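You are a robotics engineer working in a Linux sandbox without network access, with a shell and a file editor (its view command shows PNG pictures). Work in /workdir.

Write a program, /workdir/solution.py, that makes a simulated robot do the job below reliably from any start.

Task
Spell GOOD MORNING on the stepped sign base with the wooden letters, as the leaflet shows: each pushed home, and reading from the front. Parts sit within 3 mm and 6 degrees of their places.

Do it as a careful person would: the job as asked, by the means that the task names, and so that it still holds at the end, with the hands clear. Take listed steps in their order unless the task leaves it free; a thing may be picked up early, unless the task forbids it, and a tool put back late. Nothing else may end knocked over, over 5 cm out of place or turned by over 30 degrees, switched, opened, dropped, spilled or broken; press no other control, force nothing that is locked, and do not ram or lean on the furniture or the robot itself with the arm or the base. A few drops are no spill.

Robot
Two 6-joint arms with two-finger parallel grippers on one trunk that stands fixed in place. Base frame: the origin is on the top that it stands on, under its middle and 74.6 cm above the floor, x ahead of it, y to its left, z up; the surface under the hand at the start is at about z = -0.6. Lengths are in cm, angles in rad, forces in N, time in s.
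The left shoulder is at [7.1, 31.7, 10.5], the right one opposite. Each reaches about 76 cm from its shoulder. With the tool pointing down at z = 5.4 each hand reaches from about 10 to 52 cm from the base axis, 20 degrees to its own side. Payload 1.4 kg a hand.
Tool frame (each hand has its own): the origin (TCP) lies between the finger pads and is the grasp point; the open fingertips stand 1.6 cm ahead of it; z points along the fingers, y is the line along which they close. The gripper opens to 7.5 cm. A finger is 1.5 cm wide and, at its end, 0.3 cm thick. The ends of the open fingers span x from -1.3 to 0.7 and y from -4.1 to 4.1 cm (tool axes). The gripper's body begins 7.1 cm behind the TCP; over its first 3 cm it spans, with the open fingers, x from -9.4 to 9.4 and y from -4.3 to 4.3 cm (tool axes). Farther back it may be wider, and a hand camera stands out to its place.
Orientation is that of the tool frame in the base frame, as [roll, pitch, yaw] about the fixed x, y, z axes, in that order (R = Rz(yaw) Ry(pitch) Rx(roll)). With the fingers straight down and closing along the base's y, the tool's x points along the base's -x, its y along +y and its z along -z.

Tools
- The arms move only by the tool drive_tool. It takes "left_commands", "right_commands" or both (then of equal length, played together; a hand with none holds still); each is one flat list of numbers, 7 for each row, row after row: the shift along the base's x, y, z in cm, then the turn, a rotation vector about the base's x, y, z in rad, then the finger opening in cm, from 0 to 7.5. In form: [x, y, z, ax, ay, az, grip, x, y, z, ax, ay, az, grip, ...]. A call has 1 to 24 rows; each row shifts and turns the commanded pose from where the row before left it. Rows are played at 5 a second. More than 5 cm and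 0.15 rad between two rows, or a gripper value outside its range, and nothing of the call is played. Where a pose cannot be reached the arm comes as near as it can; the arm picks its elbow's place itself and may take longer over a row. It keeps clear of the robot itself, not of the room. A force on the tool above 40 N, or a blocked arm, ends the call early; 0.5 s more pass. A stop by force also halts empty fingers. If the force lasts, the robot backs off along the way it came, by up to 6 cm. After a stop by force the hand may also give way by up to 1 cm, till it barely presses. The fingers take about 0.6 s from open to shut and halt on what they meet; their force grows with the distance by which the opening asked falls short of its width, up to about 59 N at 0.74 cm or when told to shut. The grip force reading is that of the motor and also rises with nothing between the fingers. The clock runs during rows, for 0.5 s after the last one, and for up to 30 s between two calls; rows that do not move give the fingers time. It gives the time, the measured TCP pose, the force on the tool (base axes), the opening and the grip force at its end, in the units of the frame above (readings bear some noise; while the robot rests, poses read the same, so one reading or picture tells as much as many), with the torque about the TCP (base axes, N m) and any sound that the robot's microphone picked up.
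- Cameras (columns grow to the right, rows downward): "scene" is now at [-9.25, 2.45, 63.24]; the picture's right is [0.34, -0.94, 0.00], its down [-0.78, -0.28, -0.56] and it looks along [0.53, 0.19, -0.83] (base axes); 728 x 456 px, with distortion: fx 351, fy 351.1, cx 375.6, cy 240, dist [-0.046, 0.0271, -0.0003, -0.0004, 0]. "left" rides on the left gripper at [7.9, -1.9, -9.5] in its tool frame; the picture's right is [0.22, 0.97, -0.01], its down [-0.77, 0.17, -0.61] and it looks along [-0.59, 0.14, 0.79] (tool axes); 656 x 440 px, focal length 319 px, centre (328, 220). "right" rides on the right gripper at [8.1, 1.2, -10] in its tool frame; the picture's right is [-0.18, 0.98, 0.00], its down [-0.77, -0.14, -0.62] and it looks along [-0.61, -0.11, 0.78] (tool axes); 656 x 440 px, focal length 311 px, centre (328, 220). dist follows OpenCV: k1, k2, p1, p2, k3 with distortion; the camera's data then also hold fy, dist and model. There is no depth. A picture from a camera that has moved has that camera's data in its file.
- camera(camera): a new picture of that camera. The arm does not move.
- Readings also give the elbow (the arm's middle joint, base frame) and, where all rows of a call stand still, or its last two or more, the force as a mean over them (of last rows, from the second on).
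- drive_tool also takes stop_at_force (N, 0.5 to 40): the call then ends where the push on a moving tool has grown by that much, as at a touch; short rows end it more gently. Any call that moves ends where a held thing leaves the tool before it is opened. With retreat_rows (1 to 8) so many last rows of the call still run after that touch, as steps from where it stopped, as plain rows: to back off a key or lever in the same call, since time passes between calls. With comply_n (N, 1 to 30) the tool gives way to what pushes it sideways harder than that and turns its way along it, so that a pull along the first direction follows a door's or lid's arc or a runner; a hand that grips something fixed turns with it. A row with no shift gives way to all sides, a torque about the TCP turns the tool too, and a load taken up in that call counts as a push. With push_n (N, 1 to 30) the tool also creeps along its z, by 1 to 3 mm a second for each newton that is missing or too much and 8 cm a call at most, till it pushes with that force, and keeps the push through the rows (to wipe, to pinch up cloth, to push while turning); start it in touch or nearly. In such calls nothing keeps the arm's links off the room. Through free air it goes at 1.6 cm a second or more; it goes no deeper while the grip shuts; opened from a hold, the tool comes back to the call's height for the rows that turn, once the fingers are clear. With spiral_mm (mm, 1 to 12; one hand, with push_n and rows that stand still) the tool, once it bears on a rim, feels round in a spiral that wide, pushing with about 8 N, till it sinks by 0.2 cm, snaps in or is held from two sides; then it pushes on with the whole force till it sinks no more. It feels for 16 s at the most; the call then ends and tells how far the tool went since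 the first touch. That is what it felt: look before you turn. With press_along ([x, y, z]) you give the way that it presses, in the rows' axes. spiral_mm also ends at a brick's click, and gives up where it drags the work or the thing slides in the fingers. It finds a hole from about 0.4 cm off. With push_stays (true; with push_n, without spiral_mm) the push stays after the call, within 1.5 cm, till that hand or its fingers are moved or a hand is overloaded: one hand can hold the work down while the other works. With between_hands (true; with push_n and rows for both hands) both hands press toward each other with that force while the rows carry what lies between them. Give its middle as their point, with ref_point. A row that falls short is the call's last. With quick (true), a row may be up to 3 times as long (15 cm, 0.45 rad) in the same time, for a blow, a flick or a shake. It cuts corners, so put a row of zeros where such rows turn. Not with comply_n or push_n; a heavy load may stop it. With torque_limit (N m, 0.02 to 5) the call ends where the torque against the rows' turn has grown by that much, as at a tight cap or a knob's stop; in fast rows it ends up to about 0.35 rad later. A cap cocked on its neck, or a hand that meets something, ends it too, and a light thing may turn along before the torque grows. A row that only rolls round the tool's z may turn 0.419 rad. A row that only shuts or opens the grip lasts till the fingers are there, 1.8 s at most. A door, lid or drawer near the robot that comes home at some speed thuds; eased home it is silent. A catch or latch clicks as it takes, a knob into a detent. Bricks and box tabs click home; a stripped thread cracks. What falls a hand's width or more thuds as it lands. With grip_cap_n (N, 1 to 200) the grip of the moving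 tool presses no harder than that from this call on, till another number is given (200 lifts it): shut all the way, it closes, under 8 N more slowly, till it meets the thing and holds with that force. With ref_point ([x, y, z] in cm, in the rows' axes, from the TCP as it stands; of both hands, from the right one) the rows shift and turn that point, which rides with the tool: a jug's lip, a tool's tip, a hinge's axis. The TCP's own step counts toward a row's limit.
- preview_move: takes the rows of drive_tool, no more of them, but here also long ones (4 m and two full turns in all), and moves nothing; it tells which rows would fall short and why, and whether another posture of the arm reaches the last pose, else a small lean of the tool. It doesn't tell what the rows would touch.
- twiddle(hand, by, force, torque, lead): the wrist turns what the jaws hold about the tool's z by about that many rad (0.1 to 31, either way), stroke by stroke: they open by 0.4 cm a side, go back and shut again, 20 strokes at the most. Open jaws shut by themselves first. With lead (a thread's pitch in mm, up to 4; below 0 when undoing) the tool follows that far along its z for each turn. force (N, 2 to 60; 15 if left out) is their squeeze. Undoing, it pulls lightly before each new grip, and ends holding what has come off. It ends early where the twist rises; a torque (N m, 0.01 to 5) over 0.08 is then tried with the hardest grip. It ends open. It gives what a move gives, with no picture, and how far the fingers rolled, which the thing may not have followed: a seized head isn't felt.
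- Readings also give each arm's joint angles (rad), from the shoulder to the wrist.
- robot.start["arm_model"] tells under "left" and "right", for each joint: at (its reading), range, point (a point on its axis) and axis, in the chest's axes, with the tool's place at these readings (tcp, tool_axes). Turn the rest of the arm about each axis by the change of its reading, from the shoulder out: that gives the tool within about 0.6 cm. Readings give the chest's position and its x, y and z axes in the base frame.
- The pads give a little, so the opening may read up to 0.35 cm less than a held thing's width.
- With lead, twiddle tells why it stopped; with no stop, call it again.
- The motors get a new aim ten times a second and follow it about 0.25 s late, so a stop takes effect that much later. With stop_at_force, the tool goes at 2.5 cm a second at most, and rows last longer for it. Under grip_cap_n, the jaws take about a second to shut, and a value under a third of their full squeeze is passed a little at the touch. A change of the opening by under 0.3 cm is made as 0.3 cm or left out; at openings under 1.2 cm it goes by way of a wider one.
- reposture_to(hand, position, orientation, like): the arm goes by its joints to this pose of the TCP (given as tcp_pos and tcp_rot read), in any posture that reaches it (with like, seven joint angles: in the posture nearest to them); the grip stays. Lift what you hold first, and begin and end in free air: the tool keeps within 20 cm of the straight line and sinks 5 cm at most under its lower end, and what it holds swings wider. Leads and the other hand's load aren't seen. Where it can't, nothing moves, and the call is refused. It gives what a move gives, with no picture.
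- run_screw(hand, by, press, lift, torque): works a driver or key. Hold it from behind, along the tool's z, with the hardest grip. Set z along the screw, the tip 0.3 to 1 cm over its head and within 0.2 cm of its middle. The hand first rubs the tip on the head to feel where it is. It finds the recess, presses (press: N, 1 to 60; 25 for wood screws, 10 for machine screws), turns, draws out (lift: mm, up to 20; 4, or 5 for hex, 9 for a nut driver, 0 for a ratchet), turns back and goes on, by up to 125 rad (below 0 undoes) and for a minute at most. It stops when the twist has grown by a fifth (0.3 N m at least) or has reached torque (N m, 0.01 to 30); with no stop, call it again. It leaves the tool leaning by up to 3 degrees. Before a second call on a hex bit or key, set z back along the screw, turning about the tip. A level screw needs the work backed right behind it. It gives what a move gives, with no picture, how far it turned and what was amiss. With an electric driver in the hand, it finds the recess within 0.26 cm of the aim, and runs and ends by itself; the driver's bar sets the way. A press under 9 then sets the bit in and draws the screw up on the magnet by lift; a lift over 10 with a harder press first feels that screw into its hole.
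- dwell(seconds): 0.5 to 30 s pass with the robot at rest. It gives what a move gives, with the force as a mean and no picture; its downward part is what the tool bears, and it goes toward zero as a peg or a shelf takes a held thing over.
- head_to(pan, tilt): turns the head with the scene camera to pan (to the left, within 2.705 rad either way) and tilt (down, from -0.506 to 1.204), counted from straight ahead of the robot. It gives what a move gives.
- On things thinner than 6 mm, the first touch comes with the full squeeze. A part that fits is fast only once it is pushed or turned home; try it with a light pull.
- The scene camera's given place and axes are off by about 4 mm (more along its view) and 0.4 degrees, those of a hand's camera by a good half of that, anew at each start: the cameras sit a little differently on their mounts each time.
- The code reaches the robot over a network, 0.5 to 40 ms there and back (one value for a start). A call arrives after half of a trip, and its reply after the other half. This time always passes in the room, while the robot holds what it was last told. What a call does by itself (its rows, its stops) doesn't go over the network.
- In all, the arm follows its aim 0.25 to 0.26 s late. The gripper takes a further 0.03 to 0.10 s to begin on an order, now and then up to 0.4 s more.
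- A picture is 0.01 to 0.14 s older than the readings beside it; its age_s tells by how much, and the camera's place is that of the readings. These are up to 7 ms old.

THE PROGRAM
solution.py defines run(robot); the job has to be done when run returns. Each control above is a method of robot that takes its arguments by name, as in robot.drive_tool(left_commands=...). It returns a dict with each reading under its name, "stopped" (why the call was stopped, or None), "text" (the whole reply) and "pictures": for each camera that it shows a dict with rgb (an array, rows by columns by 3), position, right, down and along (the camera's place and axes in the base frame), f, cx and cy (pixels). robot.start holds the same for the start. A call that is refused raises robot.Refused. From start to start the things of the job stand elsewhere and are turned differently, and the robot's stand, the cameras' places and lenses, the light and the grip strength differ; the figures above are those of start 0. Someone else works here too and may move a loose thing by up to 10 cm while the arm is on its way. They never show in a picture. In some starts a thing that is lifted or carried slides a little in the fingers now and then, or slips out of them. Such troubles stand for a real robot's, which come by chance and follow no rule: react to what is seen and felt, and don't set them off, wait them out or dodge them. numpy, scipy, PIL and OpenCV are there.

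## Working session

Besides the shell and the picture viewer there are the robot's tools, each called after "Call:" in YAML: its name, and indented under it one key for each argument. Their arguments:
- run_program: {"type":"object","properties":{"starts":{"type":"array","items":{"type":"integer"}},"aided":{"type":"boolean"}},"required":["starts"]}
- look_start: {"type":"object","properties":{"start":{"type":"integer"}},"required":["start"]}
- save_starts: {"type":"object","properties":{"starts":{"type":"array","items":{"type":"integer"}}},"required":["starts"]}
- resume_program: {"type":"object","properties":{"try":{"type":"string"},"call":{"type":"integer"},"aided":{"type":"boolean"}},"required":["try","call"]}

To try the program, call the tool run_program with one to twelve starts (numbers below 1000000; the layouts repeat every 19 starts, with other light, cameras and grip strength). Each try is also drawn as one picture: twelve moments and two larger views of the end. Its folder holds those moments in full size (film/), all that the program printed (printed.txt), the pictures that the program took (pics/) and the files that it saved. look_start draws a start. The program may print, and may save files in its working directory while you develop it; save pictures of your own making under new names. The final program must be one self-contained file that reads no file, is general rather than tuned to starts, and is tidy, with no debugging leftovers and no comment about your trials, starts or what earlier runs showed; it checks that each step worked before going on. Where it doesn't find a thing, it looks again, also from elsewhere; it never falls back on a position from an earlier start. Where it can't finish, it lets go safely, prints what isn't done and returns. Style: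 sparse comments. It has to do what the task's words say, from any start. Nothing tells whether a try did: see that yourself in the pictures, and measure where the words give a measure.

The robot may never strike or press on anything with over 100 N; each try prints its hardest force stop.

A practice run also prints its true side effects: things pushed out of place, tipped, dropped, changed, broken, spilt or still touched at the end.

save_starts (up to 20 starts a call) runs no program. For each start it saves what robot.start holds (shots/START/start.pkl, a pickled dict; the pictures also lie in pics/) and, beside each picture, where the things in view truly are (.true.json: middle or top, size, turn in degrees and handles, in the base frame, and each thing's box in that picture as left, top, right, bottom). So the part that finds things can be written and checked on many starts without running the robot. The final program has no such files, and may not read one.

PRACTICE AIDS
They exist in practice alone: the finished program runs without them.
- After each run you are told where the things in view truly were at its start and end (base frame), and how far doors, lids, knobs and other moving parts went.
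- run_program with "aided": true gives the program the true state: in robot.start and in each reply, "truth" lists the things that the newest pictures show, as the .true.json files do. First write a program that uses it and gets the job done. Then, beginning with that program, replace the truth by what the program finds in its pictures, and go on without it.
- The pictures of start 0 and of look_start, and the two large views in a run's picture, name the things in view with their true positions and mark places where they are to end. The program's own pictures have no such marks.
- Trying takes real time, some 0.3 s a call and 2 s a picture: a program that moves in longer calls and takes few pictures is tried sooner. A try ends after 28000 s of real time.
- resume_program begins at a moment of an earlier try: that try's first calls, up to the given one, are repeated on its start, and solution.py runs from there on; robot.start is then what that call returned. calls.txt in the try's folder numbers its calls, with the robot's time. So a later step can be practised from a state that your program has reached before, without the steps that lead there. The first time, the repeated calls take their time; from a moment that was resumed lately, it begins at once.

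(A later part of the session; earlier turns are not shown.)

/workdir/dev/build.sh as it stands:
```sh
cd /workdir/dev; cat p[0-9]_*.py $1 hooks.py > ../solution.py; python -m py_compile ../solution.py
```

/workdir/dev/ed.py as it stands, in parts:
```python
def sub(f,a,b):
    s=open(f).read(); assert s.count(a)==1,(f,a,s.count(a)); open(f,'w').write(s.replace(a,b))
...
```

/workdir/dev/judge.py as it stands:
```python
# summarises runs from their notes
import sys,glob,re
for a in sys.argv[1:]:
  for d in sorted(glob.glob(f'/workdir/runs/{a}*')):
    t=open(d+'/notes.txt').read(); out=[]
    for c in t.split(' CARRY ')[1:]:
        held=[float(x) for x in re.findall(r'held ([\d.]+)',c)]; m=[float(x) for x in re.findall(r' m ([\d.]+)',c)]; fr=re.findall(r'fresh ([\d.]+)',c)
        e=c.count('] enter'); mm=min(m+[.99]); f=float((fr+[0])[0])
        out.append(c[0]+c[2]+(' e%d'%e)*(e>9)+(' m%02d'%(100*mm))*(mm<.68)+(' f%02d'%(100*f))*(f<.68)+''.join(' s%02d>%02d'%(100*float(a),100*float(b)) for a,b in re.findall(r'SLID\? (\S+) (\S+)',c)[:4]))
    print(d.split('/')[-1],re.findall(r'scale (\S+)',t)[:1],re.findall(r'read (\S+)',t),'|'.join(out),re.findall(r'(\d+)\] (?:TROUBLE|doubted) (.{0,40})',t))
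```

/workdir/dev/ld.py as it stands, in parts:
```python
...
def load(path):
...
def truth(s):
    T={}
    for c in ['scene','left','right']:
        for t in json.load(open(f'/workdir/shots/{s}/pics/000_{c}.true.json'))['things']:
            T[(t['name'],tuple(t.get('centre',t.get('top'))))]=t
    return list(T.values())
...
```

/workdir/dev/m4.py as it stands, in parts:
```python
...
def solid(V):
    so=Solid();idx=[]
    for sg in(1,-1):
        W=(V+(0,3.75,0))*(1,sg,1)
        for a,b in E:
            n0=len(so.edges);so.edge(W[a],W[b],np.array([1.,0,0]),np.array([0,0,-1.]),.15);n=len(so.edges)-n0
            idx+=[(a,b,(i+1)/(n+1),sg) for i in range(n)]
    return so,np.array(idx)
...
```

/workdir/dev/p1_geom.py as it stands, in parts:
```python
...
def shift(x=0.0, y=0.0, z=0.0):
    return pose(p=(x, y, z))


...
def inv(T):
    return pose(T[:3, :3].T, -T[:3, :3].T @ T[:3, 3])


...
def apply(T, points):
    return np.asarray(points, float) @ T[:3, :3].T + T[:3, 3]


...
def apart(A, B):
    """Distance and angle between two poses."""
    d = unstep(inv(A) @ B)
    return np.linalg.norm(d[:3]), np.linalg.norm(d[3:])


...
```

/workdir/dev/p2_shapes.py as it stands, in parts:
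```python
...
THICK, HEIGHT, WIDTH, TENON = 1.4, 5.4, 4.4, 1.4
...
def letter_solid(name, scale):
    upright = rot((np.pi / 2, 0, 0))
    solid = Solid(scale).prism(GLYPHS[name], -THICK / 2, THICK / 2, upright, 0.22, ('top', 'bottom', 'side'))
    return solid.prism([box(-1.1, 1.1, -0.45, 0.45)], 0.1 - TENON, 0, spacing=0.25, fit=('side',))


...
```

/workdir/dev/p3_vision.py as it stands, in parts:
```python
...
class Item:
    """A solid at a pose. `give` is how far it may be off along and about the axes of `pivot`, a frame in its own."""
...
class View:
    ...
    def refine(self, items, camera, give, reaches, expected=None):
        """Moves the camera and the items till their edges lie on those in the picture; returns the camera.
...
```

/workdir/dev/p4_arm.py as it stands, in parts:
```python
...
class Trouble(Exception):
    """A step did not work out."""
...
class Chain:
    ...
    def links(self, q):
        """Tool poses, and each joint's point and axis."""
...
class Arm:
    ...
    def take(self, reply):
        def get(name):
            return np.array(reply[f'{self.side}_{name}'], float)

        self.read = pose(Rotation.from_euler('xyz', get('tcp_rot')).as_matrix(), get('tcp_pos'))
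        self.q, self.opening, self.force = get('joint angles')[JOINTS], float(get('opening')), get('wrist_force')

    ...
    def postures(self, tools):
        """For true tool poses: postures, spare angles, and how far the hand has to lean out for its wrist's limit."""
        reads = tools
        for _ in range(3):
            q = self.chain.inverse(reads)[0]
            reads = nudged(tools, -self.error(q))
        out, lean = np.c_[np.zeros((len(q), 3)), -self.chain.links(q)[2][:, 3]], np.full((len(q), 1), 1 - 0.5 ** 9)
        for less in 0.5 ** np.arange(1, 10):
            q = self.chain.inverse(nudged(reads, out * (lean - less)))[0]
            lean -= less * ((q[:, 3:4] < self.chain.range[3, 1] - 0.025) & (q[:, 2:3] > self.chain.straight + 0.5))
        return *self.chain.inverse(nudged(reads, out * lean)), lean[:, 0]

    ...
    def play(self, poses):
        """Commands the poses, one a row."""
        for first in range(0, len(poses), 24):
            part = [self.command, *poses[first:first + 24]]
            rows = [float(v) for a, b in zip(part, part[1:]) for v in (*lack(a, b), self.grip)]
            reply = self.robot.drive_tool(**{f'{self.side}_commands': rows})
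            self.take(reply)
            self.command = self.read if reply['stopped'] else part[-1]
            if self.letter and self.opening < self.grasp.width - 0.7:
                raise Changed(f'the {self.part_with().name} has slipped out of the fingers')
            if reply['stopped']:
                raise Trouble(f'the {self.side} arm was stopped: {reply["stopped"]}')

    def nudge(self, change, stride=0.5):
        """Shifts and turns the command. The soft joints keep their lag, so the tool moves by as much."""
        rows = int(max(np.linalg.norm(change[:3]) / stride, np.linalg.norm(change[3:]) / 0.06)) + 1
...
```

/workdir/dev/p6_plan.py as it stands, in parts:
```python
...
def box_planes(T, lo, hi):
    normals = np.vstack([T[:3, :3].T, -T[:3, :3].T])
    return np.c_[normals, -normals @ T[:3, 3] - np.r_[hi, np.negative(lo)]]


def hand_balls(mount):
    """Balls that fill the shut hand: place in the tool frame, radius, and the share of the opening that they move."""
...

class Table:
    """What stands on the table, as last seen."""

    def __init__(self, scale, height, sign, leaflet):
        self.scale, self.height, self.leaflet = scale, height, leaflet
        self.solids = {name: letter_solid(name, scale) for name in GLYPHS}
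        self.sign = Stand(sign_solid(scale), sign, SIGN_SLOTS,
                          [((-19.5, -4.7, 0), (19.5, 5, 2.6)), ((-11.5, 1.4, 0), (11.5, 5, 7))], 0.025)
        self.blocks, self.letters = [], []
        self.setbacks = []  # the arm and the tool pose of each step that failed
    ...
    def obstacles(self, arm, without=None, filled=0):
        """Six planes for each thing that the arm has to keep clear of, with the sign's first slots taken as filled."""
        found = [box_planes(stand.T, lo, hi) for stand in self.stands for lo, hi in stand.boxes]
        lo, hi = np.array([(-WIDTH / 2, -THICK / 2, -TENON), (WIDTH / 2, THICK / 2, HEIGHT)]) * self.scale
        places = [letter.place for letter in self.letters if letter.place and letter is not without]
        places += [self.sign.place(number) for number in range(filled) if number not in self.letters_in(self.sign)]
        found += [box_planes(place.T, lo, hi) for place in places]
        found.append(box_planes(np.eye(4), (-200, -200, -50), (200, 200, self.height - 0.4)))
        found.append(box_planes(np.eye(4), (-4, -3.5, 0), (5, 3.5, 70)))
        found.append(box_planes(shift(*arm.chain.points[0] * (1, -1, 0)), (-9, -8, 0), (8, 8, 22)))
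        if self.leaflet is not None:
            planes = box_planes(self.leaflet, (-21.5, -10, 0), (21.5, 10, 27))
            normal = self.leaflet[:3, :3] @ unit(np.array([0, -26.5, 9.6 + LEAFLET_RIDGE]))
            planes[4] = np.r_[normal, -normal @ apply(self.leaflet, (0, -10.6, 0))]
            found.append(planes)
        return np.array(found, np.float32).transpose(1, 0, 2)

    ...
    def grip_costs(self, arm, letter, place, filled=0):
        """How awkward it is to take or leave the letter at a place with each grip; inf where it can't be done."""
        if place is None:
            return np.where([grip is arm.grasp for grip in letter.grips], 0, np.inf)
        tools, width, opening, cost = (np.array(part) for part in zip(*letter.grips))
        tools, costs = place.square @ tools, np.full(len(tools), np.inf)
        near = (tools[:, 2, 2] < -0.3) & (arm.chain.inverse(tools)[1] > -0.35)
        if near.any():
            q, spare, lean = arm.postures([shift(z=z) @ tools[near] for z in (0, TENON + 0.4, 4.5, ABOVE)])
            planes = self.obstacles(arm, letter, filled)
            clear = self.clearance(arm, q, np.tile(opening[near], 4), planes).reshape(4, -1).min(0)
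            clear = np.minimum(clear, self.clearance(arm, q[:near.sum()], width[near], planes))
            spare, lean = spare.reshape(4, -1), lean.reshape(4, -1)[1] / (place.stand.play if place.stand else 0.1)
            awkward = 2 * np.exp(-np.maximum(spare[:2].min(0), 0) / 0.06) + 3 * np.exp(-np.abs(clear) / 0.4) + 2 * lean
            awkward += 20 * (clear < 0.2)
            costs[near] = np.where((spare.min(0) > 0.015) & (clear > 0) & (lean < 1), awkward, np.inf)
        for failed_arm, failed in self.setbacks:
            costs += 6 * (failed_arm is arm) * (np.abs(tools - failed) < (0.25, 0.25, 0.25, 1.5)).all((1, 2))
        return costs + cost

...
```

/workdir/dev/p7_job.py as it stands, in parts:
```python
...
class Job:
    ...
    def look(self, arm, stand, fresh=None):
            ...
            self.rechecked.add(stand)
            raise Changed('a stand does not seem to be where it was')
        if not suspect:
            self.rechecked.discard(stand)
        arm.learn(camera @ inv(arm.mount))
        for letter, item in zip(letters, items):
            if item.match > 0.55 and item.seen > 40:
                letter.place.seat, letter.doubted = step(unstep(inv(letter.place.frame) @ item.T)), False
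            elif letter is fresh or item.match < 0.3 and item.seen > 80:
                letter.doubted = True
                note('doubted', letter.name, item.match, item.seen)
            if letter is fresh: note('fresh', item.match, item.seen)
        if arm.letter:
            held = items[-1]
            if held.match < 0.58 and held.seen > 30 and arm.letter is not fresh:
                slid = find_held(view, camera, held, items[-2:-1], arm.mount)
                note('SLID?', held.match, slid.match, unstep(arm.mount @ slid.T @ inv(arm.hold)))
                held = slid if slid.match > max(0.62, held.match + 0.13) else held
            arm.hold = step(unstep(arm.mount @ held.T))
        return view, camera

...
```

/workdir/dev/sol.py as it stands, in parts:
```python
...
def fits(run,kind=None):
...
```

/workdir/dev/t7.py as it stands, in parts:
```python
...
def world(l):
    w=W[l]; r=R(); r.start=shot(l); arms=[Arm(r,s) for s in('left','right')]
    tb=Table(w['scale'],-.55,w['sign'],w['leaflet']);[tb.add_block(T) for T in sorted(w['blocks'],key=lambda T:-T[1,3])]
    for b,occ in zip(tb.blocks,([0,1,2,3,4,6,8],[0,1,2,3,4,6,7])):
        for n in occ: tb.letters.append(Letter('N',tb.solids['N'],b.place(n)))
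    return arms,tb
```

```bash
cd /workdir/dev && cat > t13.py <<'E'
from sol import *
import sol,sys
for run in sys.argv[1:]:
    res=[]
    for f,v,its in fits(run):
        h=its[-1]
        if not (h.rides and h.name!='cover' and h.give.any()): continue
        row=[]
        for th in (1.36,1.38,1.40,1.42,1.44,1.46,1.48):
            sol.THICK=th
            it=Item(letter_solid(h.name,h.solid.scale),h.T,(0.02,0.08,0.02,0.008,0.003,0.008),inv(f['mount']@h.T),rides=True)
            v.refine([it,its[-2]],f['camera'],np.zeros((6,6)),(3,2,2,1.5,1.5))
            row.append(it.match)
        res.append(row); sc=h.solid.scale
        if len(res)>7: break
    s=int(run.split('start')[1])%19
    tr=[t for t in truth(s) if 'sign' in t['name']]
    print(run,'scale %.3f'%sc,tr[0].get('size'),np.round(np.mean(res,0),2))
E
python3 t13.py 011_start39 011_start42 012_start43 012_start44 012_start45 012_start46 012_start47 012_start48 012_start50 012_start51
```

```text
Traceback (most recent call last):
  File "/workdir/dev/t13.py", line 18, in <module>
    print(run,'scale %.3f'%sc,tr[0].get('size'),np.round(np.mean(res,0),2))
                              ~~^^^
IndexError: list index out of range
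```

```bash
cd /workdir/dev && python3 -c "
from ld import *
for t in truth(7)[:30]: print(t)
" | cut -c1-200 | head -24
```

```text
{'name': 'wooden n letter', 'centre': [36.9, 44.8, 3.1], 'size': [4.3, 1.4, 6.6], 'yaw': 122.0, 'tilt': 0, 'foot_top_z': [-0.3, 6.4]}
{'name': 'wooden o letter', 'centre': [18.0, -14.7, 3.1], 'size': [4.3, 1.4, 6.6], 'yaw': -84.0, 'tilt': 0, 'foot_top_z': [-0.3, 6.4]}
{'name': 'wooden r letter', 'centre': [26.7, -19.7, 3.1], 'size': [4.3, 1.4, 6.6], 'yaw': 96.0, 'tilt': 0, 'foot_top_z': [-0.3, 6.4]}
{'name': 'wooden g letter', 'centre': [34.5, -13.3, 3.1], 'size': [4.3, 1.4, 6.6], 'yaw': 96.0, 'tilt': 0, 'foot_top_z': [-0.3, 6.4], 'box': [625, 0, 656, 12]}
{'name': 'wooden m letter', 'centre': [18.5, -20.4, 3.1], 'size': [4.3, 1.4, 6.6], 'yaw': -84.0, 'tilt': 0, 'foot_top_z': [-0.3, 6.4]}
{'name': 'wooden i letter', 'centre': [22.3, 36.8, 3.1], 'size': [4.3, 1.4, 6.6], 'yaw': -62.0, 'tilt': 0, 'foot_top_z': [-0.3, 6.4]}
{'name': 'wooden o letter', 'centre': [35.5, -24.6, 3.1], 'size': [4.3, 1.4, 6.6], 'yaw': 95.0, 'tilt': 0, 'foot_top_z': [-0.3, 6.4], 'box': [382, 22, 481, 85]}
{'name': 'wooden d letter', 'centre': [16.9, 46.7, 3.1], 'size': [4.3, 1.4, 6.6], 'yaw': -62.0, 'tilt': 0, 'foot_top_z': [-0.3, 6.4]}
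{'name': 'wooden o letter', 'centre': [24.1, 50.7, 3.1], 'size': [4.3, 1.4, 6.6], 'yaw': -62.0, 'tilt': 0, 'foot_top_z': [-0.3, 6.4]}
{'name': 'wooden n letter', 'centre': [31.4, 54.7, 3.1], 'size': [4.3, 1.4, 6.6], 'yaw': -69.0, 'tilt': 0, 'foot_top_z': [-0.3, 6.4]}
{'name': 'wooden g letter', 'centre': [35.0, -19.0, 3.1], 'size': [4.3, 1.4, 6.6], 'yaw': -85.0, 'tilt': 0, 'foot_top_z': [-0.3, 6.4], 'box': [491, 0, 625, 49]}
{'name': 'wooden e letter', 'centre': [26.9, 45.8, 3.1], 'size': [4.3, 1.4, 6.6], 'yaw': -61.0, 'tilt': 0, 'foot_top_z': [-0.3, 6.4]}
{'name': 'letter block', 'centre': [26.9, 45.8, 0.1], 'size': [17.2, 21.5, 2.0], 'yaw': -61.0, 'tilt': 0, 'foot_top_z': [-0.8, 1.1]}
{'name': 'wooden a letter', 'centre': [34.1, 49.8, 3.1], 'size': [4.3, 1.4, 6.6], 'yaw': -61.0, 'tilt': 0, 'foot_top_z': [-0.3, 6.4]}
{'name': 'letter block', 'centre': [26.7, -19.7, 0.1], 'size': [17.2, 21.5, 2.0], 'yaw': -85.0, 'tilt': 0, 'foot_top_z': [-0.8, 1.1], 'box': [357, 0, 656, 105]}
{'name': 'wooden v letter', 'centre': [26.3, -14.0, 3.1], 'size': [4.3, 1.4, 6.6], 'yaw': -85.0, 'tilt': 0, 'foot_top_z': [-0.3, 6.4]}
```

```bash
cd /workdir/dev && sed -i "s/if 'sign' in t\['name'\]/if 'block' in t['name']/; s/tr\[0\].get('size')/'true %.3f'%(sum(tr[0]['size'][:2])\/39.6)/" t13.py && python3 t13.py 011_start39 011_start42 012_start43 012_start44 012_start45 012_start46 012_start47 012_start48 012_start50 012_start51
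```

```text
011_start39 scale 0.951 true 0.949 [0.65 0.68 0.69 0.68 0.66 0.63 0.61]
011_start42 scale 0.960 true 0.972 [0.68 0.71 0.72 0.71 0.69 0.68 0.67]
012_start43 scale 0.986 true 0.987 [0.61 0.64 0.64 0.63 0.61 0.58 0.57]
012_start44 scale 0.960 true 0.960 [0.67 0.68 0.69 0.68 0.67 0.65 0.62]
012_start45 scale 0.979 true 0.977 [0.61 0.63 0.64 0.63 0.62 0.6  0.59]
012_start46 scale 0.926 true 0.934 [0.6  0.61 0.61 0.6  0.61 0.61 0.6 ]
012_start47 scale 0.977 true 0.972 [0.62 0.64 0.64 0.63 0.61 0.59 0.58]
012_start48 scale 0.985 true 0.990 [0.56 0.59 0.6  0.6  0.55 0.54 0.53]
012_start50 scale 0.952 true 0.977 [0.61 0.63 0.64 0.64 0.61 0.6  0.57]
012_start51 scale 0.979 true 0.982 [0.63 0.65 0.66 0.66 0.64 0.63 0.61]
```

```bash
cd /workdir/dev && cat ed.py && python3 - <<'E'
from ed import *
sub('p4_arm.py','''            self.take(reply)
            self.command = self.read if reply['stopped'] else part[-1]
''','''            self.take(reply)
            fell_short = 'out of reach' in reply['text']
            self.command = self.read if reply['stopped'] or fell_short else part[-1]
''')
sub('p4_arm.py','''                raise Trouble(f'the {self.side} arm was stopped: {reply["stopped"]}')
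''','''                raise Trouble(f'the {self.side} arm was stopped: {reply["stopped"]}')
            if fell_short and apart(self.read, part[-1])[0] > 1.2:
                raise Trouble(f'the {self.side} arm fell short of its goal')
''')
sub('p4_arm.py','''        out, lean = np.c_[np.zeros((len(q), 3)), -self.chain.links(q)[2][:, 3]], np.full((len(q), 1), 1 - 0.5 ** 9)
''','''        tip = reads[:, :3, :3] @ (apply(self.hold, (0, 0, -TENON)) if self.letter else np.zeros(3))
        axes = -self.chain.links(q)[2][:, 3]
        out, lean = np.c_[np.cross(tip, axes), axes], np.full((len(q), 1), 1 - 0.5 ** 9)
''')
sub('p7_job.py','''            elif letter is fresh or item.match < 0.3 and item.seen > 80:
''','''            elif item.match < (0.55 if letter is fresh else 0.3 * (item.seen > 80)):
''')
sub('p7_job.py','max(0.62, held.match + 0.13)','max(0.47, held.match + 0.13)')
E
cat > t14.py <<'E'
from sol import *
import pickle
P=pickle.load(open('/workdir/runs/013_start0/prev.pkl','rb'))
print(type(P),len(P),P[0])
E
python3 t14.py; cat t10.py t7.py
```

```text
def sub(f,a,b):
    s=open(f).read(); assert s.count(a)==1,(f,a,s.count(a)); open(f,'w').write(s.replace(a,b))
def span(f,a,b,new):
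    s=open(f).read(); i=s.index(a); j=s.index(b,i) if b else len(s); open(f,'w').write(s[:i]+new+s[j:])
<class 'list'> 500 (array([0.41758928, 0.17931818, 2.27199699, 1.11000438, 1.43946259,
       0.28545568]), array([[ -0.90045287,  -0.10393606,  -0.42235285,  16.89791681],
       [ -0.09409916,   0.99458398,  -0.04413674, -21.44262875],
       [  0.42465278,   0.        ,  -0.90535629,   1.45070876],
       [  0.        ,   0.        ,   0.        ,   1.        ]]), 'every row is in reach')
from t7 import *
rng=np.random.default_rng(int(sys.argv[1]))
for l in range(19):
    arms,tb=world(l); t0=time.time()
    tb.letters=[Letter(str(n),tb.solids[n],L.place.stand.place(L.place.number,int(rng.random()<.4))) for L,n in zip(tb.letters,rng.permutation(list('ADEGGIMNNOOORV')))]
    j=Job.__new__(Job);j.arms=arms;j.table=tb;out=[]
    for L,a,g,p in j.carries():
        L.place=p;out.append(f"{L.name}{a.side[0]}{'*' if g.width>1.6 else ''}{'SLR'[tb.stands.index(p.stand)]}{p.number}")
    print(l,len(out),tb.open_slots(),'%.0f'%(time.time()-t0),' '.join(out) if len(out)>12 else '')
from sol import *
import pickle,sys
np.set_printoptions(precision=2,suppress=True,linewidth=160)
W=pickle.load(open('/workdir/tmp/layouts.pkl','rb'))
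W[2]['blocks'][1]=shift(26.5,51.5,-.55)@turn(z=np.radians(-106));W[4]['blocks'][1]=shift(27.9,-53.6,-.55)@turn(z=np.radians(-85))
class R: pass
def world(l):
    w=W[l]; r=R(); r.start=shot(l); arms=[Arm(r,s) for s in('left','right')]
    tb=Table(w['scale'],-.55,w['sign'],w['leaflet']);[tb.add_block(T) for T in sorted(w['blocks'],key=lambda T:-T[1,3])]
    for b,occ in zip(tb.blocks,([0,1,2,3,4,6,8],[0,1,2,3,4,6,7])):
        for n in occ: tb.letters.append(Letter('N',tb.solids['N'],b.place(n)))
    return arms,tb
```

```bash
cd /workdir/dev && cat > t14.py <<'E'
from t7 import *
P=pickle.load(open('/workdir/runs/013_start0/prev.pkl','rb'))
arms,tb=world(0);arm=arms[1]
P=[p for p in P if 'joint' not in p[2]]
T=np.array([p[1] for p in P]);bad=np.array(['body' in p[2] for p in P])
b=hand_balls(arm.mount);pts=b[:,:3]@T[:,:3,:3].transpose(0,2,1)+T[:,None,:3,3]
foot=arm.chain.points[0];print(foot)
g=(np.linalg.norm(pts-np.clip(pts,foot*(1,1,0),np.r_[foot[:2],10]),axis=-1)-b[:,3]).min(1)
pl=(np.linalg.norm(pts-np.clip(pts,(2.4,-33,0),(9.6,33,2)),axis=-1)-b[:,3]).min(1)
for lo,hi in zip([-9,2,3,4,5,5.5,6,6.5,7,8],[2,3,4,5,5.5,6,6.5,7,8,99]):
    m=(g>lo)&(g<=hi)&(pl>2.5);print(lo,hi,m.sum(),bad[m].sum())
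E
python3 t14.py
```

```text
[  6.02 -30.     6.4 ]
-9 2 6 6
2 3 4 4
3 4 8 6
4 5 7 4
5 5.5 4 2
5.5 6 2 2
6 6.5 7 2
6.5 7 5 2
7 8 17 2
8 99 344 21
```

```bash
cd /workdir/dev && python3 - <<'E'
from ed import *
sub('p6_plan.py','''class Table:
''','''def cramped(arm, postures):
    """How far the hand reaches into the room that the robot keeps round the arm's own foot."""
    tools, balls, foot = arm.chain.links(postures)[0], hand_balls(arm.mount), arm.chain.points[0, :2]
    points = balls[:, :3] @ tools[:, :3, :3].transpose(0, 2, 1) + tools[:, None, :3, 3]
    distance = np.linalg.norm(points - np.clip(points, (*foot, 0), (*foot, 10)), axis=2) - balls[:, 3]
    return np.maximum(7 - distance.min(1), 0)


class Table:
''')
sub('p6_plan.py','''            awkward += 20 * (clear < 0.2)
''','''            awkward += 20 * (clear < 0.2) + 3 * cramped(arm, q[:near.sum()])
''')
sub('p6_plan.py','''        found.append(box_planes(shift(*arm.chain''','''        found.append(box_planes(np.eye(4), (0, -35, 0), (11, 35, 3.5)))
        found.append(box_planes(shift(*arm.chain''')
E
python3 t10.py 3 && sh build.sh
```

```text
0 13 [] 11 GlS0 OlS1 OrS2 DlL5 DlS3 MrR6 MlS4 OlS5 RlS6 NrS7 IrS8 NrS9 GrS10
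1 13 [] 14 GlS0 OlS1 OrS2 DlL5 DlS3 MlS4 OlS5 RlS6 NlS7 IlS8 NrS9 GlL2 GlS10
2 12 [] 6 
3 11 [] 4 
4 13 [] 8 GrS0 OrS1 OrS2 DrS3 MlS4 OrS5 RrS6 NlL8 NrS7 IrS8 NrS9 GlL8 GrS10
5 11 [] 3 
6 11 [] 3 
7 11 [] 3 
8 12 [] 5 
9 13 [] 9 GrS0 OrS1 OrS2 DrS3 MlS4 OlS5 RlL8 RrS6 NrS7 IrS8 NlL8 NrS9 GrS10
10 11 [] 3 
11 12 [] 10 
12 11 [] 3 
13 12 [] 8 
14 13 [] 12 GlL5 GlS0 OlS1 OrS2 DlL8 DrS3 MlS4 OlS5 RlS6 NrS7 IrS8 NrS9 GrS10
15 11 [] 3 
16 13 [] 9 GlS0 OlS1 OrS2 DlS3 MlS4 OlS5 RrR6 RlS6 NlS7 IlS8 NrR8 NrS9 GlS10
17 13 [] 9 GlS0 OlS1 OlS2 DlL5 DlS3 MlS4 OlS5 RlS6 NlL5 NlS7 IrS8 NlS9 GrS10
18 12 [] 6 
```

Call:
run_program:
  starts: [52,53,54,55,56,57,59,60,68,65]

```text
start 52: the program ran to its end; ended at 650 s after 399 calls; force stops 0; side effects: none; picture: runs/014_start52/film.png
truly, at the start (base frame, cm): wooden n letter middle [37.6, 19.3, 3.8], turned 101.0 degrees; wooden o letter middle [36.4, -48.4, 3.8], turned -92.0 degrees; wooden r letter middle [44.4, -54.5, 3.8], turned -92.0 degrees; wooden g letter middle [26.2, 27.4, 3.8], turned 108.0 degrees; wooden m letter middle [34.1, 30.0, 3.8], turned 108.0 degrees; wooden i letter middle [28.4, -42.4, 3.8], turned 87.0 degrees; wooden o letter middle [21.9, 14.1, 3.8], turned -72.0 degrees; wooden d letter middle [44.7, -48.8, 3.8], turned 87.0 degrees; wooden o letter middle [44.9, -43.2, 3.8], turned 87.0 degrees; wooden n letter middle [18.4, 24.8, 3.8], turned -72.0 degrees; wooden g letter middle [28.1, -48.1, 3.8], turned -93.0 degrees; wooden a letter middle [35.9, 24.6, 3.8], turned -72.0 degrees; wooden e letter middle [28.0, 22.0, 3.8], turned -72.0 degrees; letter block middle [28.0, 22.0, 0.9], turned -72.0 degrees; letter block middle [36.4, -48.4, 0.9], turned -93.0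 degrees; wooden v letter middle [36.7, -42.8, 3.8], turned -93.0 degrees
truly, at the end (base frame, cm): wooden n letter middle [32.4, -17.5, 4.4], turned -97.0 degrees; wooden o letter middle [38.4, -10.5, 8.7], turned 83.0 degrees; wooden r letter middle [34.1, -2.4, 4.4], turned -96.0 degrees; wooden g letter middle [39.5, -0.5, 8.7], turned -97.0 degrees; wooden m letter middle [35.2, 7.6, 4.4], turned 83.0 degrees; wooden i letter middle [32.9, -12.5, 4.4], turned -96.0 degrees; wooden o letter middle [34.6, 2.6, 4.4], turned -97.0 degrees; wooden d letter middle [37.9, -15.5, 8.7], turned -96.0 degrees; wooden o letter middle [39.0, -5.5, 8.7], turned -96.0 degrees; wooden n letter middle [33.5, -7.5, 4.4], turned -96.0 degrees; wooden g letter middle [31.8, -22.6, 4.4], turned -96.0 degrees

start 53: the program ran to its end; ended at 516 s after 317 calls; force stops 0; side effects: none; picture: runs/014_start53/film.png
truly, at the start (base frame, cm): wooden n letter middle [31.4, -8.2, 3.6], turned 85.0 degrees; wooden o letter middle [14.8, -6.1, 3.6], turned -95.0 degrees; wooden r letter middle [30.1, -19.6, 3.6], turned 85.0 degrees; wooden m letter middle [30.8, -13.9, 3.6], turned -95.0 degrees; wooden i letter middle [17.1, 52.5, 3.6], turned -111.0 degrees; wooden o letter middle [14.1, -11.8, 3.6], turned 77.0 degrees; wooden d letter middle [28.9, 60.4, 3.6], turned 69.0 degrees; wooden o letter middle [21.0, 63.3, 3.6], turned 69.0 degrees; wooden n letter middle [33.0, 46.8, 3.6], turned -111.0 degrees; wooden g letter middle [22.4, -12.8, 3.6], turned 83.0 degrees; stepped sign base middle [35.7, 22.2, 3.1], turned -108.0 degrees; leaflet middle [58.9, 17.4, 12.9], turned -93.0 degrees; wooden a letter middle [34.9, 52.2, 3.6], turned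 -110.0 degrees; letter block middle [22.4, -12.8, 0.6], turned -97.0 degrees; wooden v letter middle [23.1, -7.2, 3.6], turned -97.0 degrees; wooden e letter middle [27.0, 55.0, 3.6], turned -110.0 degrees
truly, at the end (base frame, cm): wooden n letter middle [30.2, 13.2, 4.2], turned -108.0 degrees; wooden o letter middle [37.6, 18.9, 8.5], turned -108.0 degrees; wooden r letter middle [34.8, 27.9, 4.2], turned -107.0 degrees; wooden g letter middle [28.5, 8.3, 4.2], turned -108.0 degrees; wooden m letter middle [38.0, 37.6, 4.2], turned 72.0 degrees; wooden i letter middle [31.7, 18.1, 4.2], turned 72.0 degrees; wooden o letter middle [39.1, 23.8, 8.5], turned -107.0 degrees; wooden d letter middle [35.9, 14.0, 8.5], turned -107.0 degrees; wooden o letter middle [36.4, 32.7, 4.2], turned 72.0 degrees; wooden n letter middle [33.3, 23.0, 4.2], turned -108.0 degrees; wooden g letter middle [40.7, 28.6, 8.5], turned -108.0 degrees; wooden e letter middle [27.0, 55.0, 3.6], turned -110.0 degrees; letter block middle [27.0, 55.0, 0.6], turned -110.0 degrees

start 54: the program ran to its end; ended at 586 s after 369 calls; force stops 0; side effects: none; picture: runs/014_start54/film.png
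truly, at the start (base frame, cm): wooden n letter middle [42.5, -14.4, 3.8], turned -98.0 degrees; wooden o letter middle [41.2, -25.8, 3.8], turned -98.0 degrees; wooden r letter middle [33.5, -19.1, 3.8], turned -98.0 degrees; wooden g letter middle [46.3, 49.4, 3.8], turned -77.0 degrees; wooden m letter middle [41.8, -20.1, 3.8], turned 82.0 degrees; wooden i letter middle [27.4, 57.0, 3.8], turned 104.0 degrees; wooden o letter middle [25.1, -18.2, 3.8], turned 85.0 degrees; wooden d letter middle [29.8, 45.8, 3.8], turned -76.0 degrees; wooden o letter middle [25.7, -12.5, 3.8], turned -96.0 degrees; wooden n letter middle [43.8, 60.6, 3.8], turned -77.0 degrees; wooden g letter middle [35.6, 58.8, 3.8], turned 107.0 degrees; letter block middle [33.5, -19.1, 0.9], turned -96.0 degrees; wooden e letter middle [36.8, 53.2, 3.8], turned -77.0 degrees; letter block middle [36.8, 53.2, 0.9], turned -77.0 degrees; wooden v letter middle [34.1, -13.4, 3.8], turned -96.0 degrees; wooden a letter middle [45.0, 55.0, 3.8], turned -77.0 degrees
truly, at the end (base frame, cm): wooden n letter middle [32.6, 5.9, 4.4], turned -91.0 degrees; wooden o letter middle [37.9, 13.5, 8.8], turned -91.0 degrees; wooden r letter middle [32.7, 21.2, 4.4], turned -91.0 degrees; wooden g letter middle [38.0, 23.8, 8.8], turned -92.0 degrees; wooden m letter middle [32.8, 31.6, 4.4], turned -90.0 degrees; wooden i letter middle [32.6, 11.0, 4.4], turned -90.0 degrees; wooden o letter middle [32.8, 26.4, 4.4], turned 90.0 degrees; wooden d letter middle [37.9, 8.4, 8.8], turned -91.0 degrees; wooden o letter middle [38.0, 18.7, 8.8], turned -91.0 degrees; wooden n letter middle [32.6, 16.1, 4.4], turned -91.0 degrees; wooden g letter middle [32.4, 0.7, 4.4], turned -91.0 degrees

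start 55: the program ran to its end; ended at 623 s after 391 calls; force stops 0; side effects: none; picture: runs/014_start55/film.png
truly, at the start (base frame, cm): wooden n letter middle [19.0, -8.7, 2.9], turned -94.0 degrees; wooden o letter middle [30.9, 42.0, 2.9], turned 90.0 degrees; wooden r letter middle [35.0, -15.7, 2.9], turned 85.0 degrees; wooden g letter middle [35.5, -10.1, 2.9], turned -94.0 degrees; wooden m letter middle [18.5, -14.3, 2.9], turned -102.0 degrees; wooden i letter middle [47.5, 53.4, 2.9], turned -90.0 degrees; wooden o letter middle [30.9, 53.3, 2.9], turned -90.0 degrees; wooden d letter middle [26.8, -15.0, 2.9], turned 82.0 degrees; wooden o letter middle [47.6, 42.1, 2.9], turned 90.0 degrees; wooden n letter middle [39.2, 53.4, 2.9], turned -90.0 degrees; wooden g letter middle [34.6, -21.4, 2.9], turned 85.0 degrees; wooden e letter middle [39.2, 47.7, 2.9], turned -90.0 degrees; letter block middle [39.2, 47.7, 0.0], turned -90.0 degrees; letter block middle [26.8, -15.0, 0.0], turned -95.0 degrees; wooden v letter middle [27.2, -9.4, 2.9], turned -95.0 degrees; wooden a letter middle [47.5, 47.8, 2.9], turned -90.0 degrees
truly, at the end (base frame, cm): wooden n letter middle [29.6, 5.4, 3.5], turned -95.0 degrees; wooden o letter middle [35.5, 12.6, 7.8], turned -94.0 degrees; wooden r letter middle [30.9, 20.6, 3.5], turned -95.0 degrees; wooden g letter middle [36.3, 22.7, 7.8], turned -95.0 degrees; wooden m letter middle [31.7, 30.7, 3.5], turned -94.0 degrees; wooden i letter middle [30.0, 10.5, 3.5], turned 85.0 degrees; wooden o letter middle [35.9, 17.6, 7.8], turned 86.0 degrees; wooden d letter middle [35.1, 7.5, 7.8], turned -94.0 degrees; wooden o letter middle [31.3, 25.7, 3.5], turned 86.0 degrees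; wooden n letter middle [30.5, 15.6, 3.5], turned -94.0 degrees; wooden g letter middle [29.2, 0.4, 3.5], turned -95.0 degrees
a stand does not seem to be where it was
a stand does not seem to be where it was
a stand does not seem to be where it was

start 56: the program ran to its end; ended at 453 s after 310 calls; force stops 0; side effects: none; picture: runs/014_start56/film.png
truly, at the start (base frame, cm): wooden n letter middle [39.5, -17.4, 3.0], turned 119.0 degrees; wooden o letter middle [36.9, -12.7, 3.0], turned 119.0 degrees; wooden r letter middle [34.7, 45.4, 3.0], turned 67.0 degrees; wooden g letter middle [34.3, -8.0, 3.0], turned 119.0 degrees; wooden i letter middle [30.7, 58.0, 3.0], turned 71.0 degrees; wooden o letter middle [23.1, -20.4, 3.0], turned 114.0 degrees; wooden d letter middle [23.2, 60.5, 3.0], turned -103.0 degrees; wooden o letter middle [20.5, -15.7, 3.0], turned -61.0 degrees; wooden n letter middle [19.8, 50.3, 3.0], turned 79.0 degrees; wooden g letter middle [30.0, -16.6, 3.0], turned -61.0 degrees; stepped sign base middle [36.9, 16.2, 2.6], turned -99.0 degrees; letter block middle [30.0, -16.6, 0.3], turned -61.0 degrees; wooden v letter middle [27.4, -11.9, 3.0], turned -61.0 degrees; leaflet middle [61.9, 15.0, 12.6], turned -91.0 degrees; wooden e letter middle [29.0, 52.9, 3.0], turned -109.0 degrees; letter block middle [29.0, 52.9, 0.3], turned -109.0 degrees
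truly, at the end (base frame, cm): wooden n letter middle [33.1, 7.1, 3.6], turned -99.0 degrees; wooden o letter middle [39.1, 13.5, 7.7], turned 81.0 degrees; wooden r letter middle [35.3, 21.3, 3.6], turned -99.0 degrees; wooden g letter middle [40.6, 23.0, 7.7], turned -99.0 degrees; wooden m letter middle [36.8, 30.8, 3.6], turned 81.0 degrees; wooden i letter middle [33.8, 11.8, 3.6], turned -99.0 degrees; wooden o letter middle [36.1, 26.1, 3.6], turned 81.0 degrees; wooden d letter middle [38.4, 8.7, 7.7], turned -99.0 degrees; wooden o letter middle [39.9, 18.2, 7.7], turned -98.0 degrees; wooden n letter middle [34.6, 16.6, 3.6], turned -99.0 degrees; wooden g letter middle [32.3, 2.3, 3.6], turned -100.0 degrees; wooden e letter middle [29.0, 52.9, 3.0], turned -109.0 degrees; letter block middle [29.0, 52.9, 0.3], turned -109.0 degrees

start 57: the program ran to its end; ended at 497 s after 308 calls; force stops 0; side effects: none; picture: runs/014_start57/film.png
truly, at the start (base frame, cm): wooden n letter middle [31.4, 39.5, 3.2], turned 92.0 degrees; wooden o letter middle [14.9, 38.8, 3.2], turned -85.0 degrees; wooden r letter middle [35.5, -22.2, 3.2], turned 99.0 degrees; wooden g letter middle [31.0, 50.7, 3.2], turned -95.0 degrees; wooden m letter middle [22.7, 50.4, 3.2], turned 92.0 degrees; wooden i letter middle [27.3, -22.6, 3.2], turned -87.0 degrees; wooden o letter middle [27.1, -17.0, 3.2], turned 93.0 degrees; wooden d letter middle [43.8, -21.9, 3.2], turned -87.0 degrees; wooden o letter middle [14.5, 50.1, 3.2], turned -89.0 degrees; wooden n letter middle [43.6, -16.2, 3.2], turned -85.0 degrees; wooden g letter middle [44.1, -27.5, 3.2], turned -94.0 degrees; letter block middle [35.6, -22.2, 0.3], turned -87.0 degrees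; wooden v letter middle [35.3, -16.6, 3.2], turned -87.0 degrees; wooden e letter middle [23.0, 44.8, 3.2], turned -88.0 degrees; letter block middle [23.0, 44.8, 0.3], turned -88.0 degrees; wooden a letter middle [31.2, 45.1, 3.2], turned -88.0 degrees
truly, at the end (base frame, cm): wooden n letter middle [31.7, 13.1, 3.8], turned -93.0 degrees; wooden o letter middle [36.7, 10.4, 8.1], turned 87.0 degrees; wooden r letter middle [32.0, 18.2, 3.8], turned -94.0 degrees; wooden g letter middle [37.3, 20.4, 8.1], turned -93.0 degrees; wooden m letter middle [32.5, 28.2, 3.8], turned 87.0 degrees; wooden i letter middle [31.4, 8.1, 3.8], turned -93.0 degrees; wooden o letter middle [32.3, 23.2, 3.8], turned 87.0 degrees; wooden d letter middle [36.4, 5.3, 8.1], turned -93.0 degrees; wooden o letter middle [37.1, 15.4, 8.1], turned 87.0 degrees; wooden n letter middle [31.1, 3.1, 3.8], turned -94.0 degrees; wooden g letter middle [30.8, -2.0, 3.8], turned -93.0 degrees; wooden e letter middle [23.0, 44.8, 3.2], turned -88.0 degrees; letter block middle [23.0, 44.8, 0.3], turned -88.0 degrees

start 59: the program ran to its end; ended at 480 s after 302 calls; force stops 0; side effects: none; picture: runs/014_start59/film.png
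truly, at the start (base frame, cm): wooden n letter middle [17.3, 48.4, 3.5], turned -99.0 degrees; wooden o letter middle [32.7, 44.0, 3.5], turned -104.0 degrees; wooden r letter middle [32.2, -18.7, 3.5], turned -56.0 degrees; wooden m letter middle [28.0, 56.7, 3.5], turned -112.0 degrees; wooden i letter middle [39.3, -15.1, 3.5], turned 116.0 degrees; wooden o letter middle [20.3, 58.9, 3.5], turned 70.0 degrees; wooden d letter middle [29.8, -13.8, 3.5], turned 111.0 degrees; wooden o letter middle [48.9, -16.5, 3.5], turned -64.0 degrees; wooden n letter middle [46.5, -11.6, 3.5], turned -64.0 degrees; wooden g letter middle [44.1, -6.7, 3.5], turned -64.0 degrees; stepped sign base middle [35.8, 18.5, 3.0], turned -108.0 degrees; letter block middle [39.3, -15.1, 0.7], turned -64.0 degrees; wooden v letter middle [36.9, -10.3, 3.5], turned -64.0 degrees; wooden e letter middle [26.5, 51.5, 3.5], turned -106.0 degrees; letter block middle [26.5, 51.5, 0.7], turned -106.0 degrees; leaflet middle [63.2, 6.9, 13.0], turned -87.0 degrees
truly, at the end (base frame, cm): wooden n letter middle [33.5, 19.2, 4.0], turned -109.0 degrees; wooden o letter middle [37.5, 15.3, 8.2], turned 72.0 degrees; wooden r letter middle [35.1, 23.9, 4.0], turned -109.0 degrees; wooden g letter middle [40.6, 24.6, 8.2], turned -109.0 degrees; wooden m letter middle [38.1, 33.1, 4.0], turned -108.0 degrees; wooden i letter middle [32.0, 14.6, 4.0], turned 72.0 degrees; wooden o letter middle [36.6, 28.6, 4.0], turned -108.0 degrees; wooden d letter middle [36.0, 10.7, 8.2], turned -108.0 degrees; wooden o letter middle [39.1, 20.0, 8.2], turned 72.0 degrees; wooden n letter middle [30.4, 10.0, 4.0], turned -108.0 degrees; wooden g letter middle [28.9, 5.3, 4.0], turned -108.0 degrees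; wooden e letter middle [26.5, 51.5, 3.5], turned -106.0 degrees; letter block middle [26.5, 51.5, 0.7], turned -106.0 degrees

start 60: the program ran to its end; ended at 509 s after 307 calls; force stops 0; side effects: none; picture: runs/014_start60/film.png
truly, at the start (base frame, cm): wooden n letter middle [32.2, -41.3, 3.0], turned 105.0 degrees; wooden o letter middle [30.2, 9.7, 3.0], turned 103.0 degrees; wooden r letter middle [46.2, 12.8, 3.0], turned 94.0 degrees; wooden g letter middle [16.1, -43.9, 3.0], turned -82.0 degrees; wooden m letter middle [33.1, -46.8, 3.0], turned -82.0 degrees; wooden i letter middle [28.1, 20.6, 3.0], turned 102.0 degrees; wooden o letter middle [44.1, 23.7, 3.0], turned -78.0 degrees; wooden d letter middle [25.0, -48.1, 3.0], turned 93.0 degrees; wooden o letter middle [36.1, 22.1, 3.0], turned -85.0 degrees; wooden n letter middle [33.9, -52.3, 3.0], turned 105.0 degrees; wooden g letter middle [17.0, -49.4, 3.0], turned -81.0 degrees; wooden v letter middle [24.1, -42.6, 3.0], turned -81.0 degrees; letter block middle [25.0, -48.1, 0.1], turned -81.0 degrees; wooden a letter middle [45.1, 18.2, 3.0], turned -79.0 degrees; wooden e letter middle [37.1, 16.7, 3.0], turned -79.0 degrees; letter block middle [37.1, 16.7, 0.1], turned -79.0 degrees
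truly, at the end (base frame, cm): wooden n letter middle [35.2, -25.1, 3.6], turned -90.0 degrees; wooden o letter middle [40.3, -17.6, 7.8], turned -89.0 degrees; wooden r letter middle [35.1, -10.2, 3.6], turned -89.0 degrees; wooden g letter middle [35.2, -30.1, 3.6], turned -89.0 degrees; wooden m letter middle [34.9, -0.2, 3.6], turned 90.0 degrees; wooden i letter middle [35.2, -20.1, 3.6], turned 91.0 degrees; wooden o letter middle [40.3, -12.6, 7.8], turned -89.0 degrees; wooden d letter middle [40.3, -22.6, 7.8], turned -89.0 degrees; wooden o letter middle [35.0, -5.2, 3.6], turned -90.0 degrees; wooden n letter middle [35.1, -15.2, 3.6], turned -90.0 degrees; wooden g letter middle [40.2, -7.6, 7.8], turned -90.0 degrees; letter block middle [25.0, -48.1, 0.1], turned -81.0 degrees; wooden v letter middle [24.1, -42.6, 3.0], turned -81.0 degrees
a stand does not seem to be where it was

start 68: the program ran to its end; ended at 605 s after 373 calls; force stops 0; side effects: none; picture: runs/014_start68/film.png
truly, at the start (base frame, cm): wooden n letter middle [41.0, -23.0, 3.6], turned 83.0 degrees; wooden r letter middle [55.1, -36.0, 3.6], turned 75.0 degrees; wooden g letter middle [40.2, -28.3, 3.6], turned -97.0 degrees; wooden m letter middle [33.8, 43.2, 3.6], turned 81.0 degrees; wooden i letter middle [24.2, 33.8, 3.6], turned -101.0 degrees; wooden o letter middle [39.8, 31.2, 3.6], turned -91.0 degrees; wooden d letter middle [41.6, 41.9, 3.6], turned 79.0 degrees; wooden o letter middle [56.7, -25.3, 3.6], turned 90.0 degrees; wooden n letter middle [48.0, -29.5, 3.6], turned -98.0 degrees; wooden g letter middle [55.9, -30.6, 3.6], turned 82.0 degrees; wooden a letter middle [40.7, 36.5, 3.6], turned -99.0 degrees; wooden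 e letter middle [32.9, 37.8, 3.6], turned -99.0 degrees; letter block middle [32.9, 37.8, 0.8], turned -99.0 degrees; stepped sign base middle [38.3, 4.7, 3.1], turned -110.0 degrees; leaflet middle [64.6, 11.6, 13.1], turned -87.0 degrees; letter block middle [48.0, -29.5, 0.8], turned -98.0 degrees
truly, at the end (base frame, cm): wooden n letter middle [36.0, 5.5, 4.2], turned -110.0 degrees; wooden o letter middle [41.6, 6.1, 8.3], turned -109.0 degrees; wooden r letter middle [37.7, 10.1, 4.2], turned -110.0 degrees; wooden g letter middle [43.2, 10.6, 8.3], turned -110.0 degrees; wooden m letter middle [41.0, 19.2, 4.2], turned 70.0 degrees; wooden i letter middle [34.4, 0.9, 4.2], turned 70.0 degrees; wooden o letter middle [39.4, 14.6, 4.2], turned -110.0 degrees; wooden d letter middle [38.3, -3.0, 8.3], turned -109.0 degrees; wooden o letter middle [40.0, 1.5, 8.3], turned 70.0 degrees; wooden n letter middle [32.8, -3.6, 4.2], turned -110.0 degrees; wooden g letter middle [31.2, -8.2, 4.2], turned -110.0 degrees; wooden v letter middle [48.9, -24.1, 3.6], turned -98.0 degrees; letter block middle [48.1, -29.5, 0.8], turned -98.0 degrees; stepped sign base middle [38.3, 4.7, 3.1], turned -110.0 degrees; leaflet middle [64.6, 11.6, 13.1], turned -87.0 degrees

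start 65: the program ran to its end; ended at 482 s after 302 calls; force stops 0; side effects: none; picture: runs/014_start65/film.png
truly, at the start (base frame, cm): wooden n letter middle [28.4, -39.6, 2.9], turned 44.0 degrees; wooden r letter middle [23.6, 32.4, 2.9], turned -86.0 degrees; wooden g letter middle [39.5, 33.6, 2.9], turned -86.0 degrees; wooden m letter middle [21.2, -24.4, 2.9], turned -138.0 degrees; wooden i letter middle [30.8, 43.8, 2.9], turned -86.0 degrees; wooden o letter middle [36.2, -32.0, 2.9], turned -133.0 degrees; wooden d letter middle [38.7, 44.4, 2.9], turned 94.0 degrees; wooden o letter middle [32.3, -35.8, 2.9], turned -136.0 degrees; wooden n letter middle [25.1, -20.6, 2.9], turned -129.0 degrees; wooden g letter middle [26.8, -30.1, 2.9], turned -136.0 degrees; wooden a letter middle [39.1, 39.0, 2.9], turned -86.0 degrees; wooden e letter middle [31.2, 38.4, 2.9], turned -86.0 degrees; wooden v letter middle [30.6, -26.3, 2.9], turned -136.0 degrees; letter block middle [31.2, 38.4, 0.1], turned -86.0 degrees; letter block middle [26.8, -30.1, 0.1], turned -136.0 degrees; stepped sign base middle [31.7, 3.9, 2.4], turned -90.0 degrees
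truly, at the end (base frame, cm): wooden n letter middle [29.3, 3.9, 3.5], turned -90.0 degrees; wooden o letter middle [29.2, 13.6, 3.4], turned -89.0 degrees; wooden r letter middle [29.3, 8.7, 3.5], turned -89.0 degrees; wooden g letter middle [34.2, 11.2, 7.6], turned -89.0 degrees; wooden m letter middle [29.2, 18.4, 3.5], turned -90.0 degrees; wooden i letter middle [29.4, -0.9, 3.5], turned 90.0 degrees; wooden o letter middle [34.4, 1.5, 7.6], turned -90.0 degrees; wooden d letter middle [34.4, -3.4, 7.6], turned -90.0 degrees; wooden o letter middle [34.3, 6.4, 7.6], turned -90.0 degrees; wooden n letter middle [29.4, -5.8, 3.5], turned -90.0 degrees; wooden g letter middle [29.4, -10.7, 3.4], turned -90.0 degrees
```

```bash
cd /workdir && cp solution.py dev/good_014.py; python3 dev/judge.py 014; grep -B3 -A6 TROUBLE runs/014_start55/notes.txt | cut -c1-170; grep -B3 -A6 TROUBLE runs/014_start60/notes.txt | cut -c1-170
```

```text
014_start52 ['0.974'] ['MAngE.N.O', 'MAngE.N.O', 'OdRVO.IG.', 'OdRVO.IG.'] Gl s23>63|Gl s34>66|Or|Or s43>77|Dr|Ml f64|Ol|Rr s57>81|Rr|Nl|Nl|Ir|Nl|Nl s56>62|Nr|Gr []
014_start53 ['0.989'] ['GANdE.O.I', 'GANdE.O.I', 'nMrVg.OO.', 'nMrVg.OO.'] Gl|Ol|Ol|Dl|Mr|Ml|Ol|Rr|Rl|Nl|Il|Nl|Gl []
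014_start54 ['0.992'] ['NAGgE.I.D', 'NAGgE.I.D', 'NMOVR.OO.', 'NMOVR.OO.'] Gl|Ol|Or|Dl|Mr|Ml|Ol e50 s41>79 s35>50 s50>50|Rr|Rl s44>76|Nl s55>69|Il|Nr m63|Gl s51>82 []
014_start55 ['0.977'] ['GrgVd.NM.', 'GrgVd.NM.', 'IAONE.O.O', 'IAONE.O.O'] Gl|Ol|Ol s56>66|Dl s39>62|Dl|Ml m59 f00 s53>57|Ml m60 f00 s37>66|Ml m59 f00|Ml e30 m61|Ol s52>48|Rr e15|Rl m64|Nl m67|Il|Nr m66|Gr m67 [('142', 'a stand does not seem to be where it was'), ('160', 'a stand does not seem to be where it was'), ('169', 'a stand does not seem to be where it was')]
014_start56 ['0.926'] ['MArIE.D.n', 'MArIE.D.n', 'MArIE.D.n', 'gOnVG.OO.', 'gOnVG.OO.'] Gl|Ol s50>53|Ol s25>60|Dl e25|Ml s37>68|Ol m67|Rl|Nl|Il|Nr f67 s35>81|Gr [('17', 'O 0.248 156')]
014_start57 ['0.970'] ['NDGVr.OI.', 'GAnME.O.O', 'GAnME.O.O'] Gl|Ol|Ol|Dr s44>69|Ml|Ol|Rr e14 m66 s44>77 s36>74|Rl|Nl|Ir|Nr s55>72|Gr m67 []
014_start59 ['0.942'] ['gAOME.O.N', 'gAOME.O.N', 'GNOVI.dR.', 'GNOVI.dR.'] Gl|Or|Ol|Ol|Dr|Ml|Ol|Rl s34>73|Nl|Ir|Nr|Gr []
014_start60 ['0.956'] ['OArOE.I.O', 'nMnVd.GG.', 'nMnVd.GG.'] Gr f66|Ol|Or|Dr s51>63 s57>73|Mr s53>65|Ol e11|Rl|Rl s57>52|Nr m63 f62 s57>74|Ir m59 f00|Ir m57 s29>64|Nr f67 s56>59|Gr [('240', 'a stand does not seem to be where it was')]
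014_start65 ['0.932'] ['OOnVG.NM.', 'OOnVG.NM.', 'dAGIE.O.R', 'dAGIE.O.R'] Gl|Or s42>63|Or|Dl|Ml|Ml|Ol|Rl|Nr|Il|Nr|Gr m65 s56>67 []
014_start68 ['0.946'] ['OgrVN.nG.', 'dAOME.O.I', 'dAOME.O.I', '...V.....'] Gr s28>69|Ol e16 s37>71|Or|Or|Dl s50>66|Ml f66|Ol e11|Rr s56>68|Rl|Nr|Il s53>69|Nr|Gr s56>85|Gr s38>76 []
[140]   look l m 0.71 n 476 surprise [ 0.042  0.147 -0.108 -0.001 -0.     0.001] held 0.53 124 [ 0.  0. -0.  0. -0.  0.]
[140] SLID? 0.533 0.575 [ 0.14   0.011 -0.138 -0.    -0.002  0.001]
[142]   look l m 0.59 n 187 surprise [ 0.036 -0.107  0.093 -0.002 -0.006  0.003] held 0.57 124 [ 0.  0. -0.  0.  0. -0.]
[142] TROUBLE a stand does not seem to be where it was
[143] path margin 1.701
[146] scene [0.75]
[146] scene [0.73]
[146] scene [0.66]
[146] scale 0.977 height -0.350 [array([32.613, 15.231, -1.655]), array([ 26.638, -15.217,  -1.657]), array([39.322, 47.602, -1.564])]
[146] choose G [5.475]
--
[157] enter [ 0.039  0.004  1.398  0.009  0.001 -0.   ] lag 1.190 (0, 0)
[158] enter [ 0.054 -0.007  1.396  0.003  0.002  0.003] lag 1.200 (0, 0)
[160]   look l m 0.60 n 201 surprise [ 0.067  0.133  0.031 -0.004  0.001  0.002] held 0.67 131 [ 0.  0. -0. -0.  0.  0.]
[160] TROUBLE a stand does not seem to be where it was
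[161] path margin 1.593
[164] scene [0.74]
[164] scene [0.73]
[164] scene [0.65]
[164] scale 0.977 height -0.350 [array([32.613, 15.231, -1.655]), array([ 26.638, -15.217,  -1.657]), array([39.322, 47.602, -1.564])]
[164] choose G [5.475]
--
[164] path margin 1.658
[167]   look l m 0.77 n 455 surprise [ 0.121  0.109 -0.117  0.001  0.003 -0.003] held 0.66 131 [ 0.  0. -0. -0.  0.  0.]
[169]   look l m 0.59 n 176 surprise [-0.108 -0.083  0.124  0.001 -0.005  0.004] held 0.69 131 [ 0.  0. -0. -0. -0.  0.]
[169] TROUBLE a stand does not seem to be where it was
[170] path margin 1.662
[173] scene [0.74]
[173] scene [0.72]
[173] scene [0.64]
[173] scale 0.977 height -0.350 [array([32.613, 15.231, -1.655]), array([ 26.638, -15.217,  -1.657]), array([39.322, 47.602, -1.564])]
[173] choose G [5.475]
[237] hold [ 0.232  0.003 -0.195 -0.004 -0.03   0.002]
[238] path margin 0.745
[240]   look r m 0.59 n 921 surprise [-0.021  0.132 -0.131  0.011 -0.005  0.   ] held 0.30 112 [-0.  0.  0.  0. -0. -0.]
[240] TROUBLE a stand does not seem to be where it was
[240] path margin 0.678
[243] scene [0.69]
[243] scene [0.81]
[243] scene [0.74]
[243] scale 0.956 height -0.811 [array([ 36.88 , -15.223,  -1.564]), array([36.911, 16.536, -1.384]), array([ 24.526, -47.959,  -1.41 ])]
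[243] choose G [4.044]
```

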